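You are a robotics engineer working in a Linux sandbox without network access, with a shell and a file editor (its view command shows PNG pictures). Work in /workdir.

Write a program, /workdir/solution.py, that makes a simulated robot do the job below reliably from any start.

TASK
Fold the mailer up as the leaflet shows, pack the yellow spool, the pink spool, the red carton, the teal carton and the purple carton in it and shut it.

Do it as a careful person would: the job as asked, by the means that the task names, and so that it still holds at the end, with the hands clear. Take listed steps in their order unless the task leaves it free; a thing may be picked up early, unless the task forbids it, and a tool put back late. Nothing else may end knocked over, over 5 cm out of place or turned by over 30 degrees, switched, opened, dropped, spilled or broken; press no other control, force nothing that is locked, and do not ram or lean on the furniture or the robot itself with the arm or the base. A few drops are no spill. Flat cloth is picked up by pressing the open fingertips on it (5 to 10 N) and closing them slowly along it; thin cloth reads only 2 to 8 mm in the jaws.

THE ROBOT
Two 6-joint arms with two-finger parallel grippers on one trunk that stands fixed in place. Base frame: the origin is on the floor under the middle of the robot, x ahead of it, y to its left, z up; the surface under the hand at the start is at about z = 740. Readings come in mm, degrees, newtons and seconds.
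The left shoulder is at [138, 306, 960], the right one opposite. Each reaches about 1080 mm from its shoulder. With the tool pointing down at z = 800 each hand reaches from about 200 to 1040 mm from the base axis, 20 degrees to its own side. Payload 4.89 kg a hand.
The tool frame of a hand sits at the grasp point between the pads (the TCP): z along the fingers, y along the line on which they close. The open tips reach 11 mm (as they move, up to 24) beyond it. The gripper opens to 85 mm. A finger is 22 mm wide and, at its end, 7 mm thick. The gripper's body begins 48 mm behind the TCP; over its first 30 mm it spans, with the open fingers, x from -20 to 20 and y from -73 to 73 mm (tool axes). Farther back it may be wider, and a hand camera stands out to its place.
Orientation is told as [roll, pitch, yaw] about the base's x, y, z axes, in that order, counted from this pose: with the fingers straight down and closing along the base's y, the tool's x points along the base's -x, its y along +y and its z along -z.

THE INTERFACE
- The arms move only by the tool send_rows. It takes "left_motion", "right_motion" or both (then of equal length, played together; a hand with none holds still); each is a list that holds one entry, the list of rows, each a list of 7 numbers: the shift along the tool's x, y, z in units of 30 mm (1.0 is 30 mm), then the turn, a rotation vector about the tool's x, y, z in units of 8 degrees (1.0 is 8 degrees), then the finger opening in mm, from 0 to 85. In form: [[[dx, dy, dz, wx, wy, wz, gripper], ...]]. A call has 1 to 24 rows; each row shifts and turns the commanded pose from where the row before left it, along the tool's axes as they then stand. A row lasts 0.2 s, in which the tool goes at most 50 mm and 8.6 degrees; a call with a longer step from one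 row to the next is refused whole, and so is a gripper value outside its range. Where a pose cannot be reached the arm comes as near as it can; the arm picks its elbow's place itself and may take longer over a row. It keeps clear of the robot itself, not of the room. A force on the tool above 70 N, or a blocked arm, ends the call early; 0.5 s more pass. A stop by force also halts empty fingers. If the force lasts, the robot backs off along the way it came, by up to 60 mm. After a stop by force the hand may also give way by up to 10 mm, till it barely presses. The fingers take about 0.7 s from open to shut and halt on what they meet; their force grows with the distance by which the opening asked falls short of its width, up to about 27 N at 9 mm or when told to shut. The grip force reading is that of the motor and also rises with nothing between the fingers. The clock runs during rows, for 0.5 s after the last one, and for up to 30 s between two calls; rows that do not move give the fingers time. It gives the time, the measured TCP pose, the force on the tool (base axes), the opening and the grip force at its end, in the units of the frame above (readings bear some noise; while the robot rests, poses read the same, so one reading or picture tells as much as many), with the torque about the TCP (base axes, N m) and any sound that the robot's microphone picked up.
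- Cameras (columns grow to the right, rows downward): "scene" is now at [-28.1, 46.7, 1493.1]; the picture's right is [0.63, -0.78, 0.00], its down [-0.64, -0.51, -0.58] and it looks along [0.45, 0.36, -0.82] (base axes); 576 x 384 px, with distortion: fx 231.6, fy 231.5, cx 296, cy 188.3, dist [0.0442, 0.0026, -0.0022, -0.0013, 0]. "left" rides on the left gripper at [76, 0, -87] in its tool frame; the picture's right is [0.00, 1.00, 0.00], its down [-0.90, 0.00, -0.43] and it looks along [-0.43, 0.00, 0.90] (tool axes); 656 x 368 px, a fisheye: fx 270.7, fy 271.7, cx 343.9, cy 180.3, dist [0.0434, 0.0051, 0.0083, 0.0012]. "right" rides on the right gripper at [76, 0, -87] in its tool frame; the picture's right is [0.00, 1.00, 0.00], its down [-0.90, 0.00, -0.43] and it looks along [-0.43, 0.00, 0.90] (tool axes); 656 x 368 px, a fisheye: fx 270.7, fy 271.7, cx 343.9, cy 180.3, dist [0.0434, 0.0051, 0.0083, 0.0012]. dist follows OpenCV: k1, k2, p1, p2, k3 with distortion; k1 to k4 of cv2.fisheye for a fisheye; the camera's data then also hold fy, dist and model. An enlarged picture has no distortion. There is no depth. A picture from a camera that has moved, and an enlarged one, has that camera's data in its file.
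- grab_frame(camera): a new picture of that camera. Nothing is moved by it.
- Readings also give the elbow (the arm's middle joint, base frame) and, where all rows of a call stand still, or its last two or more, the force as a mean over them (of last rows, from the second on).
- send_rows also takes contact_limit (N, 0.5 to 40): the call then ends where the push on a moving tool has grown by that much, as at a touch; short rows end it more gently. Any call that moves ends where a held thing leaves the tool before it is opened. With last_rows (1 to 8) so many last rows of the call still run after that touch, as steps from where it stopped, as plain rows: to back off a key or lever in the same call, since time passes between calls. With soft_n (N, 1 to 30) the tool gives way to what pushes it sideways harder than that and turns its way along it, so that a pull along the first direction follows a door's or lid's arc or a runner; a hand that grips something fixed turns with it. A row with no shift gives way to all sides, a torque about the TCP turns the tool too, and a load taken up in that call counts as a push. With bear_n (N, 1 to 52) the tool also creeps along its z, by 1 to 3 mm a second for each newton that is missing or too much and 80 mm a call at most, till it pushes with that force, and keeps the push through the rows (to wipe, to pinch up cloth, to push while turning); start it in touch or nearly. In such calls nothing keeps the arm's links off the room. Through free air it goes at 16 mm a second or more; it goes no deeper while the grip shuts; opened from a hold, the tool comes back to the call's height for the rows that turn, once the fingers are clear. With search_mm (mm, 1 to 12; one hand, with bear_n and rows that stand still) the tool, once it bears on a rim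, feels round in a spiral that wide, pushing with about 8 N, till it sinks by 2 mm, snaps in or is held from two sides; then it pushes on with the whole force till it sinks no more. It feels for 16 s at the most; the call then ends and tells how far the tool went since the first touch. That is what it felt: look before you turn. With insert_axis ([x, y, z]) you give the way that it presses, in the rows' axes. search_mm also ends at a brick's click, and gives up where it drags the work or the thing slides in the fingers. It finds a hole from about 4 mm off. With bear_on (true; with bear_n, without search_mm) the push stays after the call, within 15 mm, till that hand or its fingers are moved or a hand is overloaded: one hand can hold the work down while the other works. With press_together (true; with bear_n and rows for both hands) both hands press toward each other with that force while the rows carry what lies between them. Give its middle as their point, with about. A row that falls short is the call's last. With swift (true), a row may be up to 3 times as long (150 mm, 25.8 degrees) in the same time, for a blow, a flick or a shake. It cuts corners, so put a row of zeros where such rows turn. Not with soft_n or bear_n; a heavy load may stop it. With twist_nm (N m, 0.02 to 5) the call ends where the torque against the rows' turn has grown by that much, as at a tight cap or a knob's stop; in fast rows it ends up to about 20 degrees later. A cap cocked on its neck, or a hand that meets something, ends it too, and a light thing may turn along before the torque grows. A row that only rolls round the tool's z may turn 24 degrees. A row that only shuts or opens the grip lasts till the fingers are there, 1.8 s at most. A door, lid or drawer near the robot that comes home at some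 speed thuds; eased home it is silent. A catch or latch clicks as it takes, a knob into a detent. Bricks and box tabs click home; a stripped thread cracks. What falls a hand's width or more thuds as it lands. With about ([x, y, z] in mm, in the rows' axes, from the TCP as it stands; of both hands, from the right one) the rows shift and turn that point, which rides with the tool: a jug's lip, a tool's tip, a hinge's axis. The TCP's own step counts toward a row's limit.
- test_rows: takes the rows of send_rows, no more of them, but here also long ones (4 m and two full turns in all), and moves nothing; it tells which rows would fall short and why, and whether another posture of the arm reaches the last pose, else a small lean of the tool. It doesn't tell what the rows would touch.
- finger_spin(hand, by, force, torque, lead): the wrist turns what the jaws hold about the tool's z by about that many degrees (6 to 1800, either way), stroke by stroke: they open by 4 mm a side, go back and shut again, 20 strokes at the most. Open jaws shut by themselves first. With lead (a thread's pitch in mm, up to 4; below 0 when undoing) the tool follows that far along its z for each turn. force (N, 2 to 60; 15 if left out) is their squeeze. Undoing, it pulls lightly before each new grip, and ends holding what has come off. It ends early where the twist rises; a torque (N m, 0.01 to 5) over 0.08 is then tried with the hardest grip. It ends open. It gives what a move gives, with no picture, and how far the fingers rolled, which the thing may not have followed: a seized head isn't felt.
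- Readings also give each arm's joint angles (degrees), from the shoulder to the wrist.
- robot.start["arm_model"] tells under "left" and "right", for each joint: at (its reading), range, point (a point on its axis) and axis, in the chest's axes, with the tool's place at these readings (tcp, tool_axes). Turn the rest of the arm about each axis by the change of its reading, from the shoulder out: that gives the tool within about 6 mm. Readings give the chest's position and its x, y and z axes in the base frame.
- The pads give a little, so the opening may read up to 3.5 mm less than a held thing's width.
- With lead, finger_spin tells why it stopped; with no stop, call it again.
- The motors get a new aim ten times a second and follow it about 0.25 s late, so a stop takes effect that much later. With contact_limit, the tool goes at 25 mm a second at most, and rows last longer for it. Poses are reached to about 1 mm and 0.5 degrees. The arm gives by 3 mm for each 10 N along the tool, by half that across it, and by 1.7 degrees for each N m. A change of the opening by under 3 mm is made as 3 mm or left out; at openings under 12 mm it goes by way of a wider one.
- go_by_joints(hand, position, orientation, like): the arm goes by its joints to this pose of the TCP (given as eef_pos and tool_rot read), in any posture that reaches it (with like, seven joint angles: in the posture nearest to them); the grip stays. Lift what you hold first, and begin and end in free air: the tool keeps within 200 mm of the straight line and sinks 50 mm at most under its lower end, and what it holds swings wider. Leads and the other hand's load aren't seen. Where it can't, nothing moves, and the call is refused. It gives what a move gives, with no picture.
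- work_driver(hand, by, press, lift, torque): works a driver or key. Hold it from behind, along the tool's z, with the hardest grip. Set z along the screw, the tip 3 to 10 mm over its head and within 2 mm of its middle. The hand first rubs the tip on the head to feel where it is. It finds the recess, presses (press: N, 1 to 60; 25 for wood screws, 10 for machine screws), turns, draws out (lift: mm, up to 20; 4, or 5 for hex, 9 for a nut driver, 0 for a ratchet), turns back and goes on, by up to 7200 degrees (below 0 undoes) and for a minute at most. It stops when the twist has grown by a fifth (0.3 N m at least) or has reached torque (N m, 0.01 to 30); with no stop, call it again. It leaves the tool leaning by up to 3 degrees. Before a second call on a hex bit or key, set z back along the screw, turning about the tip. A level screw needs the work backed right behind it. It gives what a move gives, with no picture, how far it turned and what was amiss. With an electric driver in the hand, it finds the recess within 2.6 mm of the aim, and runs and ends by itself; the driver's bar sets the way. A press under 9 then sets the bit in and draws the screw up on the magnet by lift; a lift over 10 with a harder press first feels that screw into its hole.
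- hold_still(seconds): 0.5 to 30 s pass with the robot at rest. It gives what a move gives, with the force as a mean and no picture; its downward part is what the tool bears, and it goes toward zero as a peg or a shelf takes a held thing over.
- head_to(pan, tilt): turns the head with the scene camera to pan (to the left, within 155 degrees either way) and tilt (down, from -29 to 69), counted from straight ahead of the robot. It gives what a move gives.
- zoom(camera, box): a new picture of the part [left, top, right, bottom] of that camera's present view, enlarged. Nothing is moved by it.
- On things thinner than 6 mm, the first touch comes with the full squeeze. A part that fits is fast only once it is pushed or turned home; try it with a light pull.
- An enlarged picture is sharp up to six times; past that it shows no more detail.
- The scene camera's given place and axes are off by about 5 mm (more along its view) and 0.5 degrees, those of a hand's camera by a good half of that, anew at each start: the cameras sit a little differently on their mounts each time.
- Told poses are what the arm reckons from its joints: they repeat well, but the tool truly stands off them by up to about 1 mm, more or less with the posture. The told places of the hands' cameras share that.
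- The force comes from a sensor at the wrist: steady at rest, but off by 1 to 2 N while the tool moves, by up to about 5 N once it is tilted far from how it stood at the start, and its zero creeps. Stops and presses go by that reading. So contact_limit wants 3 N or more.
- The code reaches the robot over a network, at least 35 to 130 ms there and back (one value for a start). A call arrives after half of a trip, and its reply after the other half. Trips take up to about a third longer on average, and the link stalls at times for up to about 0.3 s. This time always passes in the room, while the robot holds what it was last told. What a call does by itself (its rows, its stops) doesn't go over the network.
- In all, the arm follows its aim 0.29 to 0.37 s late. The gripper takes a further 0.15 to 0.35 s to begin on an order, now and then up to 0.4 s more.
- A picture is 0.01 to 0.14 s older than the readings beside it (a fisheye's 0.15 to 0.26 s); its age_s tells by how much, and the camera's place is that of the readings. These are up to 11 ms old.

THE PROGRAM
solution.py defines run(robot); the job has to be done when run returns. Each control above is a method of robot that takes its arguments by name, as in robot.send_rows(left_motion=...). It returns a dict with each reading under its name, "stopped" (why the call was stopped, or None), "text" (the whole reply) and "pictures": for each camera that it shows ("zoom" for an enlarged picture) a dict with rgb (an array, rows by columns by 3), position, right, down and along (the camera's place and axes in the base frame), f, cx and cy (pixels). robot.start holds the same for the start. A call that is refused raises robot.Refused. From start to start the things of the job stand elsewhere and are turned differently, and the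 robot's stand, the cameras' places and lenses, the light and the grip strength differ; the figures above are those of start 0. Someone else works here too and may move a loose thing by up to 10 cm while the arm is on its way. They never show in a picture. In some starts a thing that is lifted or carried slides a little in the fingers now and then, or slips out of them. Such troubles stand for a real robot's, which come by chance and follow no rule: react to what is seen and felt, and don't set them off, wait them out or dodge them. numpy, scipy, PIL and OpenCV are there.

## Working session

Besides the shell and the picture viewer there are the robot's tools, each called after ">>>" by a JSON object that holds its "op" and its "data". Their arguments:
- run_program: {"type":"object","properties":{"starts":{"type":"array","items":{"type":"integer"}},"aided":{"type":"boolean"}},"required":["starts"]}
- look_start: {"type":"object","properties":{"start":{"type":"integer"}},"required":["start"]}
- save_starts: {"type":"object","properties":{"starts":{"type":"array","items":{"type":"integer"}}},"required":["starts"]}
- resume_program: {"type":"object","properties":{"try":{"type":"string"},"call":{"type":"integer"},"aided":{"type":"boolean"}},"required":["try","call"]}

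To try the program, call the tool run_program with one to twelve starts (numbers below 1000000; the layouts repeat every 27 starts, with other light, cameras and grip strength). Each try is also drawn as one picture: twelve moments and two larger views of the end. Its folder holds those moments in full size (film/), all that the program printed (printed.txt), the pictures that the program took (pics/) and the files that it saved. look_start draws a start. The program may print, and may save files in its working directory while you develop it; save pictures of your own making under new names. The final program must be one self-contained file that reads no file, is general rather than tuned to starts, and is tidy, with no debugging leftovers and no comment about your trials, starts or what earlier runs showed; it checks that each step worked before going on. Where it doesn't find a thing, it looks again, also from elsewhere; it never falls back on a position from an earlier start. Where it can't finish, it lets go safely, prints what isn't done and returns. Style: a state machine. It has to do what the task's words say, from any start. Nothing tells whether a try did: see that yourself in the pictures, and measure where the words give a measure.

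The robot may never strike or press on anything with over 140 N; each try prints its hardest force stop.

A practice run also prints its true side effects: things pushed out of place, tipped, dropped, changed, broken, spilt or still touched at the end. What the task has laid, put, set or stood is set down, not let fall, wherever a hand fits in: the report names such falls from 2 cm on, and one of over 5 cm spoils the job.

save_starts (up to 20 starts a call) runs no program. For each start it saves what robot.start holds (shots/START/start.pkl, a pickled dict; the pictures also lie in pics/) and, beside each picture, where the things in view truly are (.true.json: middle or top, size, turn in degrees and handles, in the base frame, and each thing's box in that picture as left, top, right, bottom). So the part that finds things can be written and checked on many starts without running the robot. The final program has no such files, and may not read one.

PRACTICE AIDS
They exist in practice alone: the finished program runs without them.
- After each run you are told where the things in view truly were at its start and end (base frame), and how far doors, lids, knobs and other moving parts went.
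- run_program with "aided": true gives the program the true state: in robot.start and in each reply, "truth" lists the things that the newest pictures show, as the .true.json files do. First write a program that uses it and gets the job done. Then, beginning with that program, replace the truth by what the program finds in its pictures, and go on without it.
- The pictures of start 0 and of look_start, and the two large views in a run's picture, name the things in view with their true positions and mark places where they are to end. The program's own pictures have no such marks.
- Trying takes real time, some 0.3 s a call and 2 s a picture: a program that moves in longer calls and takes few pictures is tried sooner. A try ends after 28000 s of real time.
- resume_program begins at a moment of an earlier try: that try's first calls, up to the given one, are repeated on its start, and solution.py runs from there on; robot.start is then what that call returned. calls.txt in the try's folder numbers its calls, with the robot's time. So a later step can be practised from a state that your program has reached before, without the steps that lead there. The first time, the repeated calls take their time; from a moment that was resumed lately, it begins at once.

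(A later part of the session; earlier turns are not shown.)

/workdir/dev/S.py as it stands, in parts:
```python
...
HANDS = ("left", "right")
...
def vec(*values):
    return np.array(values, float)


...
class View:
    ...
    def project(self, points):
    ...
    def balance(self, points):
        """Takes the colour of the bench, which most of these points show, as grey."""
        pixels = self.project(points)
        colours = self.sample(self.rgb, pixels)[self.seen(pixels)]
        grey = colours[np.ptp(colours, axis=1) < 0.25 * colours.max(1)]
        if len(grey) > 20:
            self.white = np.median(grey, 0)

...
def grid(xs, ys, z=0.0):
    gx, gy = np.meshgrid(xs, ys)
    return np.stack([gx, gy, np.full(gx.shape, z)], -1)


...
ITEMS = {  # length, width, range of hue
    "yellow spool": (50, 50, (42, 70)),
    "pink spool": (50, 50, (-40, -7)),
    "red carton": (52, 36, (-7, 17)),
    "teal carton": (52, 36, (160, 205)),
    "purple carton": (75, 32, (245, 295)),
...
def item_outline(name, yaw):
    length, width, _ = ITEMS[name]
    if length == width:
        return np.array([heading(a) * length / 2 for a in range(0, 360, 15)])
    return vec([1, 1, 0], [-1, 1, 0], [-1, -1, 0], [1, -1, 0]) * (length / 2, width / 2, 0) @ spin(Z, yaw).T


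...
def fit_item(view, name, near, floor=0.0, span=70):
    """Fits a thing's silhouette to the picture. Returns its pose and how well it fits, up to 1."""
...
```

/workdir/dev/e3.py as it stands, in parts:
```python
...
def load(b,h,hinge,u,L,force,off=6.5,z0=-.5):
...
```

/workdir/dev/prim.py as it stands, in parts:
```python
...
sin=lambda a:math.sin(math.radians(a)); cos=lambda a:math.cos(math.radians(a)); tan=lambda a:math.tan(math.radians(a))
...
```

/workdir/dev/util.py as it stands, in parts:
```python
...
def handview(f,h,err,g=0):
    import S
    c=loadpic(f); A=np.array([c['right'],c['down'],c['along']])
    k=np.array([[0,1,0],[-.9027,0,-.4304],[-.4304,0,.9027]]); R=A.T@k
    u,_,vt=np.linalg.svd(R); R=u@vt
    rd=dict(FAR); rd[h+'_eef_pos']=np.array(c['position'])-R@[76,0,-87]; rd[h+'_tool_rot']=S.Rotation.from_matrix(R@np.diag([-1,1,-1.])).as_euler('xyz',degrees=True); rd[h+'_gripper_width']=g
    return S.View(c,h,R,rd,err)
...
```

View /workdir/start0/pics/000_scene.png

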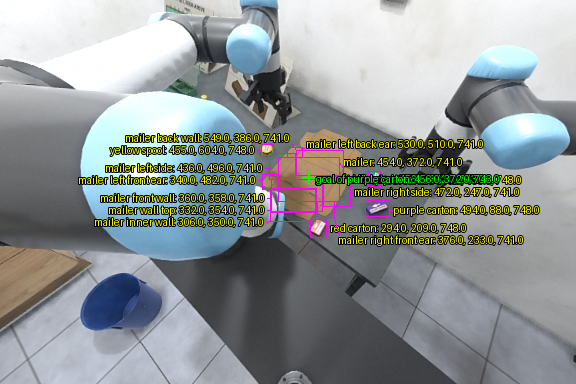

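```bash
cd /workdir; grep -h -A1 "lifted" runs/0{25,26,29,3,44}*/printed.txt | grep -v '^--' | cut -c1-150 | sed 's/mailer.*tilt 0//' | paste - - | sort -u | cut -c1-200 | head -20
cat > dev/pack.py <<'E'
import numpy as np, itertools, time
rng=np.random.default_rng(0)
SZ=[(75,32),(52,36),(52,36),(50,50),(50,50)]
def rectpts(c,a,hx,hy,n=5):
    t=np.linspace(-1,1,n); P=np.concatenate([np.c_[t,t*0+1],np.c_[t,t*0-1],np.c_[t*0+1,t],np.c_[t*0-1,t]])*(hx,hy)
    return rot(P,a)+c[:,None]
def rot(P,a):
    c,s=np.cos(a)[:,None],np.sin(a)[:,None]; return np.stack([P[...,0]*c-P[...,1]*s,P[...,0]*s+P[...,1]*c],-1)
def sd(i,c,a,P):
    Q=rot(P-c[:,None],-a)
    if i>2: return np.linalg.norm(Q,axis=-1)-25
    d=abs(Q)-np.array(SZ[i])/2; return np.linalg.norm(np.maximum(d,0),axis=-1)+np.minimum(d.max(-1),0)
def score(V,order,along):
    C=V[:,:10].reshape(-1,5,2); A=V[:,10:]; out=[]
    for k,i in enumerate(order):
        c,a=C[:,i],A[:,i]
        t=np.linspace(0,2*np.pi,24,endpoint=False)
        P=rectpts(c,a,*np.array(SZ[i])/2,7) if i<3 else c[:,None]+25*np.c_[np.cos(t),np.sin(t)]
        out+=[(91-abs(P[...,0])).min(1),(P[...,1]+53).min(1),(62-P[...,1]).min(1)]
        g=(SZ[i][0] if along[i] else SZ[i][1])+7; d=a+(0 if along[i] else np.pi/2)
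        F=rectpts(c,d,g/2+12,11,9); K=rectpts(c,d,g/2+30,13,5)
        out+=[(100-abs(K[...,0])).min(1),(K[...,1]+62).min(1),np.maximum(66-K[...,1],43-abs(K[...,0])).min(1),(70-F[...,1]).min(1)]
        for j in order[:k]: out+=[sd(j,C[:,j],A[:,j],P).min(1),sd(j,C[:,j],A[:,j],F).min(1)]
    return np.min(out,0)
res=[];t0=time.time()
while time.time()-t0<150:
    order=list(rng.permutation(5)); along=[rng.random()<.3,rng.random()<.5,rng.random()<.5,0,0]
    a=np.r_[rng.integers(0,2,3)*np.pi/2,rng.integers(0,4,2)*np.pi/4]
    V=np.c_[rng.uniform(-1,1,(1500,10))*np.tile([65,35],5),np.tile(a,(1500,1))]; m=V[score(V,order,along).argmax()]; s=np.r_[[12]*10,0,0,0,.3,.3]
    for it in range(60):
        V=m+rng.normal(size=(80,15))*s*.94**it; V[0]=m; sc=score(V,order,along); m=V[sc.argmax()]
        if it==25 and sc.max()<-3: break
    res.append((sc.max(),order,along,m))
res.sort(key=lambda r:-r[0]); print(len(res))
for s,o,al,m in res[:6]: print(round(s,1),[(('P','C','C','S','S')[i],*m[2*i:2*i+2].round().astype(int).tolist(),int(np.degrees(m[10+i]))%180,'long' if al[i] else '') for i in o])
E
python3 dev/pack.py
```

```text
load -3.7 10.0 lifted 38.8s l cmd[-143.1   -0.    25.5] got[-146.4   -0.3   25.4] F[-11.7   0.5   2. ] w0.0 	   >>   bw=0 fw=0 lbe=0 lfe=0 ls=32 rbe=-36 rfe=-35 rs=90 wt=-0
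load -3.7 10.4 lifted 30.3s r cmd[141.1  -0.   27.8] got[145.3   0.4  28.6] F[12.5  0.   3.9] w0.0 	   >>   bw=0 fw=0 lbe=0 lfe=0 ls=0 rbe=0 rfe=0 rs=37 wt=0
load -3.7 8.9 lifted 216.9s l cmd[-132.9  200.    21.1] got[-136.3  200.9   21.2] F[-10.7   0.3   1.3] w0.0 	   >>   bw=-0 lbe=82 llw=32 ls=90 lid=0 lf=0 rbe=83 rlw=9 rs=90
load -3.7 9.5 lifted 30.6s r cmd[141.1   0.   27.8] got[145.3   0.1  28.7] F[11.2  0.1  3.8] w0.0 	   >>   bw=0 fw=0 lbe=0 lfe=0 ls=0 rbe=0 rfe=0 rs=38 wt=0
load -3.7 9.6 lifted 13.3s r cmd[143.1   0.   25.5] got[146.1  -0.4  26.3] F[11.2  0.4  2.5] w0.0 	   >>   bw=0 fw=0 lbe=0 lfe=-0 ls=0 rbe=0 rfe=0 rs=34 wt=-0
load -4.0 18.7 lifted 118.2s r cmd[  25.  -156.4   35.1] got[  25.9 -159.8   36.7] F[  4.1 -12.2   7. ] w0.0 	   >>   bw=0 fw=-0 iw=27 lbe=83 ls=84 rbe=83 rfe=82 rs=84 wt=22
load -4.8 13.6 lifted 245.1s r cmd[  0.  287.1  19.9] got[  2.  291.5  22.8] F[-0.6 13.2  3.6] w0.0 	   >>   bw=-0 lbe=82 llw=93 ls=90 lid=0 lf=36 rbe=83 rlw=9 rs=90
load -5.0 10.9 lifted 29.9s r cmd[140.1  -0.   26.9] got[145.4   0.2  28.3] F[13.4  0.8  4.5] w0.0 	   >>   bw=0 fw=0 lbe=0 lfe=0 ls=0 rbe=0 rfe=0 rs=36 wt=0
load -6.6 8.5 lifted 191.4s r cmd[130.6 200.   19.4] got[135.9 200.2  18.8] F[10.4  0.4  0.6] w0.0 	   >>   bw=-0 lbe=82 llw=0 ls=90 lid=0 lf=0 rbe=83 rlw=28 rs=90
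592
2.8 [('P', -27, 13, 90, 'long'), ('S', 56, 26, 29, ''), ('C', 10, 25, 90, 'long'), ('C', -68, 3, 90, 'long'), ('S', 37, -25, 109, '')]
2.7 [('P', -6, -34, 0, 'long'), ('S', -63, 3, 161, ''), ('C', -6, 41, 0, 'long'), ('C', 7, 3, 0, 'long'), ('S', 63, 1, 165, '')]
2.4 [('C', -3, -23, 90, ''), ('S', -25, 35, 76, ''), ('S', -63, -1, 0, ''), ('P', 34, 18, 90, ''), ('C', 70, 4, 90, 'long')]
2.3 [('C', 16, -23, 90, ''), ('S', 25, 35, 70, ''), ('S', -64, 4, 172, ''), ('C', 63, -8, 0, ''), ('P', -20, 14, 90, 'long')]
1.9 [('C', 34, 42, 0, 'long'), ('C', -15, -33, 0, 'long'), ('P', 51, -10, 0, ''), ('S', -64, 0, 0, ''), ('S', -20, 27, 0, '')]
1.8 [('P', 52, -9, 0, ''), ('S', 18, 35, 92, ''), ('C', -27, 27, 90, 'long'), ('S', -12, -26, 69, ''), ('C', -71, 2, 90, 'long')]
```

```bash
cd /workdir; cat dev/e25.py; ls runs/045_start7/pics | head -40; python3 - <<'E'
import json
t=json.load(open('/workdir/shots/7/pics/000_scene.true.json'))
for x in t['things']:
    if 'mailer ' not in x['name'] or 'lid' in x['name']: print(x)
print([k for k in t if k!='things'])
E
```

```text
def run(robot):
    b=Bot(robot); b.see(260,(0,60,0)); b.see(110,(70,200,0)); b.see(110,(70,-90,0)); b.see(110,(-70,100,0))
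    for h,sx in(('left',-1),('right',1)):
        for cam in(-90,90 if 0 else (180 if sx<0 else 0),(120 if sx<0 else 70)):
            R=tool(cam,20,cam+180)
            b.go(h,V(0,60,190)-dirv(cam)*40,R,0,hold=2,quiet=True); b.look(h)
        b.go(h,V(260*sx,0,200),tool(-90),quiet=True)
    b.look()
    for h,n in(('left','yellow spool'),('left','pink spool'),('right','red carton'),('right','teal carton'),('right','purple carton')):
        p=b.M.T@(np.array(b.T[n]['centre'])-b.o)
        b.go(h,p+Z*100,tool(-90),70,hold=2,quiet=True); b.look(h)
    json.dump(b.T,open('truth.json','w'))
000_left.json
000_left.png
000_right.json
000_right.png
000_scene.json
000_scene.png
001_zoom.json
001_zoom.png
002_zoom.json
002_zoom.png
003_zoom.json
003_zoom.png
004_zoom.json
004_zoom.png
006_left.json
006_left.png
009_left.json
009_left.png
011_left.json
011_left.png
015_right.json
015_right.png
017_right.json
017_right.png
020_right.json
020_right.png
023_scene.json
023_scene.png
025_left.json
025_left.png
027_left.json
027_left.png
030_right.json
030_right.png
032_right.json
032_right.png
034_right.json
034_right.png
{'name': 'mailer', 'centre': [592.0, 5.0, 741.0], 'size': [203.0, 143.0, 3.0], 'yaw': -106.0, 'tilt': 0, 'foot_top_z': [740.0, 743.0], 'box': [257, 165, 330, 213]}
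{'name': 'yellow spool', 'centre': [690.0, 252.0, 748.0], 'size': [50.0, 50.0, 17.0], 'yaw': 87.0, 'tilt': 0, 'foot_top_z': [740.0, 757.0], 'box': [213, 157, 229, 170]}
{'name': 'pink spool', 'centre': [618.0, 339.0, 748.0], 'size': [50.0, 50.0, 17.0], 'yaw': -31.0, 'tilt': 0, 'foot_top_z': [740.0, 757.0], 'box': [182, 172, 199, 187]}
{'name': 'red carton', 'centre': [456.0, -227.0, 748.0], 'size': [52.0, 36.0, 17.0], 'yaw': -123.0, 'tilt': 0, 'foot_top_z': [740.0, 757.0], 'box': [362, 213, 384, 232]}
{'name': 'teal carton', 'centre': [597.0, -313.0, 748.0], 'size': [52.0, 36.0, 17.0], 'yaw': 172.0, 'tilt': 0, 'foot_top_z': [740.0, 757.0], 'box': [386, 176, 400, 193]}
{'name': 'purple carton', 'centre': [727.0, -289.0, 748.0], 'size': [75.0, 32.0, 17.0], 'yaw': 61.0, 'tilt': 0, 'foot_top_z': [740.0, 757.0], 'box': [367, 148, 391, 164]}
{'name': 'leaflet', 'centre': [864.0, 358.0, 873.0], 'size': [420.0, 193.0, 265.0], 'yaw': -86.0, 'tilt': 0, 'foot_top_z': [740.0, 1005.0], 'box': [110, 50, 257, 152]}
{'name': 'red bead pot', 'centre': [615.0, 510.0, 753.0], 'size': [28.0, 28.0, 26.0], 'yaw': -90.0, 'tilt': 0, 'foot_top_z': [740.0, 766.0], 'box': [129, 173, 142, 185]}
{'name': 'mailer right lid wing', 'centre': [742.0, -159.0, 741.0], 'handles': [[748.0, -175.0, 741.0]], 'moves': 'turns', 'axis': [-0.96, 0.28, 0.0], 'pivot': [744.0, -140.0, 741.0], 'now': 0.0, 'shut_open': [90.0, 0.0], 'box': [332, 142, 349, 166]}
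['time_s']
```

```bash
cd /workdir; cat > dev/t7.py <<'E'
from S import *
from util import *
np.set_printoptions(suppress=True,precision=1,linewidth=200)
ims=[]
for run in('045_start7','045_start41'):
    T=json.load(open(f'../runs/{run}/truth.json'))
    for f,n in zip(('025_left','027_left','030_right','032_right','034_right'),ITEMS):
        import glob
        fs=sorted(glob.glob(f'../runs/{run}/pics/*_left.png')+glob.glob(f'../runs/{run}/pics/*_right.png'))[-5:]
        f=fs[list(ITEMS).index(n)]; h=f[:-4].split('_')[-1]
        v=handview(f,h,{c:np.zeros(6) for c in HANDS},70); c=vec(*T[n]['centre'])
        v.balance(vec(c[0],c[1],740)+grid(range(-120,121,8),range(-120,121,8)))
        p,q=fit_item(v,n,c+(8,-5,0)); print(n,p-[*c[:2],T[n]['yaw']%180],round(q,2))
        im=v.rgb.astype(np.uint8).copy(); im[v.clear==0]//=2
        cv2.polylines(im,[np.round(v.project(vec(*p[:2],757)+item_outline(n,p[2]))).astype(np.int32)],True,(0,255,0),1)
        u=v.project(c[None])[0].astype(int); ims.append(cv2.resize(im[max(0,u[1]-75):u[1]+75,u[0]-100:u[0]+100,::-1],(300,225)))
cv2.imwrite('m.png',np.vstack([np.hstack(ims[:5]),np.hstack(ims[5:])]))
E
cd dev; python3 t7.py
```

```text
yellow spool [ -2.   1. -87.] 0.82
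pink spool [  -2.    1. -149.] 0.8
red carton [-2. -6. -1.] 0.79
teal carton [-1. -5.  0.] 0.69
purple carton [-2. -6. -1.] 0.77
yellow spool [-2.  0. -2.] 0.8
pink spool [  -2.    0. -174.] 0.74
red carton [-4. -4.  0.] 0.79
teal carton [-3. -4.  0.] 0.68
purple carton [-4. -3.  1.] 0.72
```

View /workdir/dev/m.png

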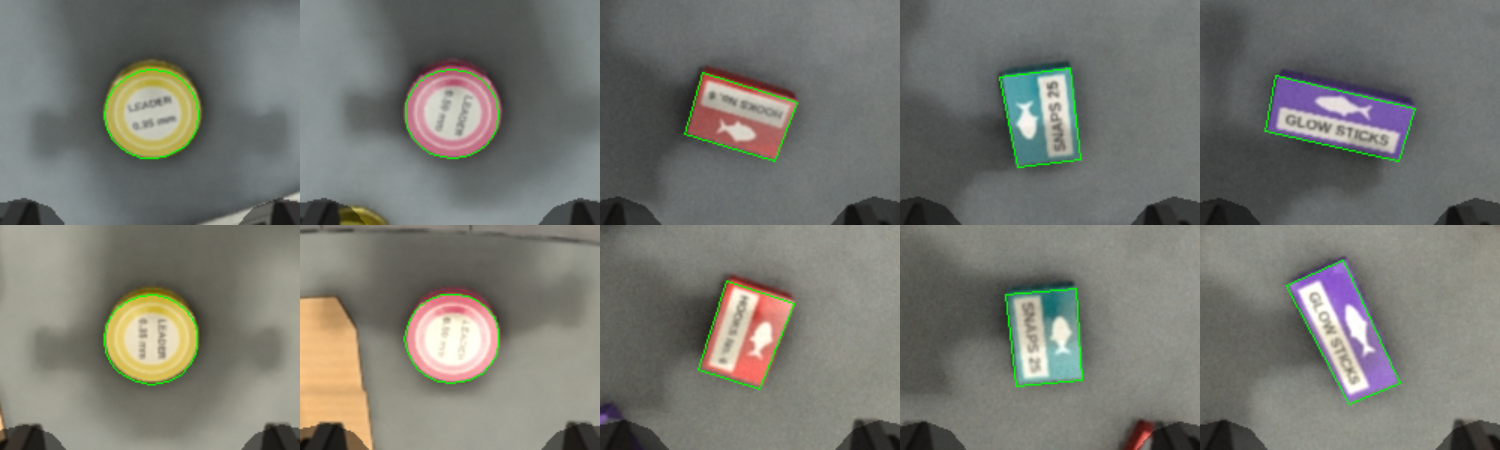

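```bash
cd /workdir; cat dev/e9.py dev/e10.py; for r in 026 029; do echo "== $r"; cut -c1-170 runs/${r}_*/printed.txt | sed 's/mailer \[/[/; s/ tilt 0//' | tail -42; done
```

```text
def trows(b,h,way):
    p,R=b.p[h],b.R[h]; rows=[]
    for q,R1 in way:
        q=np.array(q,float); rows.append([float(x) for x in(*(R.T@(q-p)/30),*(np.degrees(Rot.from_matrix(R.T@R1).as_rotvec())/8),0)]); p,R=q,R1
    return [rows]
def test(b,tag,**w):
    L=b.r.test_rows(**{h+'_motion':trows(b,h,v) for h,v in w.items()}); print(tag,':',L['text'][:700]); return L
def run(robot):
    b=Bot(robot)
    L=test(b,'ok',right=[((500,-200,800),rpy())]); print(L.keys())
    for yaw in(0,90):
        test(b,f'x from 300 by -10 yaw{yaw}',right=[((x,0,765),rpy(0,0,yaw)) for x in range(300,100,-10)])
    test(b,'y -200',right=[((x,-200,765),rpy(0,0,90)) for x in range(300,100,-10)])
    test(b,'hands',left=[((500,y,800),rpy()) for y in range(150,0,-10)],right=[((500,-y,800),rpy()) for y in range(150,0,-10)])
def run(robot):
    b=Bot(robot,(430,31),-87); b.look('right'); b.reframe(); b.state(); h='right'
    b.path(h,[(V(20,-30,80),tool(0),0),(V(20,-63,70),),(V(20,-63,56),)],hold=1)
    for z in(52,50,48,45,42,39): b.go(h,V(20,-63,z),step=2,hold=2); b.state()
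    print(b.last['text'][-400:])
    b.go(h,V(20,-63,90),hold=2); b.state()
    for n in('front wall','wall top','inner wall'):
        t=b.T.get('mailer '+n); print(t)
== 026
   >>  [0. 0. 2.] yaw 0.0 bw=-0 fw=0 lbe=83 lfe=82 ls=84 rbe=83 rfe=82 rs=84 wt=0
hold 111.6s l cmd[10.9 16.6 -3.6] got[10.3 21.3  7.4] F[-2.3 -0.4 30.7] w0.0 
load -4.0 18.7 lifted 118.2s r cmd[  25.  -156.4   35.1] got[  25.9 -159.8   36.7] F[  4.1 -12.2   7. ] w0.0 
   >>  [0.1 1.  1. ] yaw 0.0 bw=0 fw=-0 iw=27 lbe=83 ls=84 rbe=83 rfe=82 rs=84 wt=22
   >>  [0.1 1.  1. ] yaw 0.0 bw=0 fw=-0 iw=27 lbe=83 ls=84 rbe=83 rfe=82 rs=84 wt=22
up 126.5s r cmd[ 25.  -56.5  77.2] got[ 25.2 -56.6  78.4] F[ 0.2 -2.5  2.8] w0.0 
   >>  [0.1 1.  1. ] yaw 0.0 bw=0 fw=91 iw=21 lbe=83 ls=83 rbe=83 rfe=92 rs=83 wt=20
roll(60, 75, 90) 128.6s r cmd[ 25.  -38.8  57.1] got[ 25.2 -38.3  59.3] F[ 1.5 -1.1  6.3] w0.0 
   >>  [0.1 1.  1. ] yaw 0.0 bw=0 fw=92 iw=27 lbe=83 ls=83 rbe=83 rfe=104 rs=83 wt=56
roll(100, 110) 129.9s r cmd[ 25.  -39.   47.6] got[ 25.3 -38.6  55.1] F[ 2.3 -3.8 19.2] w0.0 
   >>  [0.1 1.  1. ] yaw 0.0 bw=0 fw=92 iw=43 lbe=83 ls=83 rbe=83 rfe=103 rs=83 wt=51
over 133.5s l cmd[-60. -61.  75.] got[-59.9 -60.2  75. ] F[-0.1 -0.1  0. ] w40.0 
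   >>  [0.1 1.  1. ] yaw 0.0 fw=91 iw=46 lbe=83 lfe=102 ls=85 rbe=83 rfe=102 rs=85 wt=53
on 135.8s l cmd[-60. -61.  42.] got[-59.6 -59.   44.2] F[-0.8  0.6  5.5] w40.9 
   >>  [0.1 1.  1. ] yaw 0.0 fw=91 iw=55 lbe=83 lfe=94 ls=86 rbe=83 rfe=94 rs=86 wt=59
down 137.5s l cmd[-60. -59.  28.] got[-60.  -57.3  29.8] F[-0.5  0.2  3.9] w31.9 
   >>  [0. 0. 1.] yaw 0.0 fw=90 iw=54 lbe=83 lfe=92 ls=88 rbe=83 rfe=92 rs=88 wt=82
down 139.4s l cmd[-60. -61.  14.] got[-60.  -59.8  16.6] F[-0.1 -1.6  5.6] w25.2 
   >>  [0.1 1.  1. ] yaw 0.0 fw=89 iw=58 lbe=83 lfe=90 ls=90 rbe=83 rfe=90 rs=90 wt=97
near 142.9s l cmd[-60. -67.  14.] got[-59.9 -65.5  15.8] F[-0.1 -1.5  3.1] w19.1 
   >>  [-0.1 -2.   2. ] yaw 0.0 fw=89 iw=82 lbe=82 lfe=90 ls=90 rbe=83 rfe=90 rs=90 wt=83
pinch 144.6s l cmd[-60. -68.  14.] got[-59.7 -66.5  16. ] F[ 0.3 -1.2  2.5] w14.8 
   >>  [0. 0. 2.] yaw 1.0 fw=89 iw=99 lbe=82 lfe=90 ls=90 rbe=83 rfe=90 rs=90 wt=73
open 146.4s l cmd[-60. -68.  14.] got[-59.9 -66.6  14.9] F[ 0.   0.3 -0.2] w30.7 
   >>  [-0.3 -6.   2. ] yaw 2.0 fw=87 iw=81 lbe=82 lfe=90 ls=90 rbe=82 rfe=90 rs=90 wt=72
 148.0s l cmd[-60. -68. 120.] got[-60.5 -67.5 120.6] F[ 0.2  0.2 -1.5] w31.3 
   >>  [ -5.8 -14.7  76. ] yaw 0.0 tilt 18 fw=87 iw=76 lbe=82 lfe=89 ls=90 rbe=82 rfe=89 rs=90 wt=71
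   >>  [ -5.8 -14.7  76. ] yaw 0.0 tilt 18 fw=87 iw=76 lbe=82 lfe=89 ls=90 rbe=82 rfe=89 rs=90 wt=71
== 029
   >>  [0. 0. 2.] yaw 0.0 bw=0 fw=90 iw=104 lfe=90 ls=90 rbe=83 rfe=90 rs=90 wt=74
 164.3s r cmd[ 20. -63.  56.] got[ 19.7 -63.1  56.6] F[ 0.1 -0.   0.2] w0.0 
 165.8s r cmd[ 20. -63.  52.] got[ 19.7 -62.9  52.9] F[-0.3  0.7  0.9] w0.0 
   >>  [0. 0. 2.] yaw 0.0 fw=90 iw=104 lbe=82 lfe=90 ls=90 rbe=83 rfe=90 rs=90 wt=75
 167.2s r cmd[ 20. -63.  50.] got[ 19.6 -62.9  51.7] F[0.3 0.4 3.6] w0.0 
   >>  [0. 0. 1.] yaw 0.0 fw=90 iw=100 lbe=82 lfe=90 ls=90 rbe=83 rfe=90 rs=90 wt=79
SOUND ['heard: click, click'] ['stopped', 'text', 'time_s', 'chest position', 'chest axes', 'head pan, tilt', 'heard', 'truth', 'pictures']
 168.6s r cmd[ 20. -63.  48.] got[ 19.6 -62.7  51.3] F[ 1.3 -1.   7.5] w0.0 heard: click, click
   >>  [0. 0. 1.] yaw 0.0 fw=90 iw=98 lbe=82 lfe=90 ls=90 rbe=83 rfe=90 rs=90 wt=81
 170.1s r cmd[ 20. -63.  45.] got[ 19.9 -61.8  50.6] F[ 2.3 -0.4 13.6] w0.0 
   >>  [0. 0. 1.] yaw 0.0 fw=90 iw=98 lbe=82 lfe=90 ls=90 rbe=83 rfe=90 rs=90 wt=81
 171.6s r cmd[ 20. -63.  42.] got[ 19.5 -61.5  49.5] F[ 3.   0.2 17.8] w0.0 
   >>  [0. 0. 1.] yaw 0.0 fw=90 iw=92 lbe=82 lfe=90 ls=90 rbe=83 rfe=90 rs=90 wt=87
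 173.1s r cmd[ 20. -63.  39.] got[ 19.6 -61.3  48.6] F[ 3.8 -1.4 23.1] w0.0 
   >>  [0. 0. 1.] yaw 0.0 fw=90 iw=85 lbe=82 lfe=90 ls=90 rbe=83 rfe=90 rs=90 wt=94

right_wrist_torque: [-0.09, 0.11, 0.02]
right_gripper_width: 0.0
right_gripper_force: 27.9
right_joint angles: [39.6, 22.0, 0.0, 117.9, 140.0, 90.3, -53.6]
right_elbow: [177.9, -312.9, 1353.9]
right joints allow a turn about the tool's z of: [220.0, -120.0]
chest position: [-0.0, -0.1, 959.9]
chest axes: [[1.0, 0.0, 0.0003], [0.0, 1.0, 0.0001], [-0.0003, -0.0001, 1.0]]
head pan, tilt: [3.1, 58.2]
 174.7s r cmd[ 20. -63.  90.] got[ 20.  -62.7  90.3] F[ 0.1  0.1 -0.2] w0.0 
   >>  [0. 0. 2.] yaw 0.0 fw=89 iw=85 lbe=82 lfe=90 ls=90 rbe=83 rfe=90 rs=90 wt=94
{'name': 'mailer front wall', 'centre': [358.0, 27.0, 766.0], 'moves': 'turns', 'axis': [-0.06, 1.0, 0.0], 'pivot': [358.0, 27.0, 741.0], 'now': 89.4, 'shut_open': [90.0,
{'name': 'mailer wall top', 'centre': [361.0, 27.0, 789.0], 'moves': 'turns', 'axis': [-0.06, 1.0, 0.0], 'pivot': [358.0, 27.0, 789.0], 'now': 93.9, 'shut_open': [90.0, 0
{'name': 'mailer inner wall', 'centre': [365.0, 27.0, 765.0], 'handles': [[365.0, 27.0, 750.0]], 'moves': 'turns', 'axis': [-0.06, 1.0, 0.0], 'pivot': [364.0, 27.0, 789.0
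```

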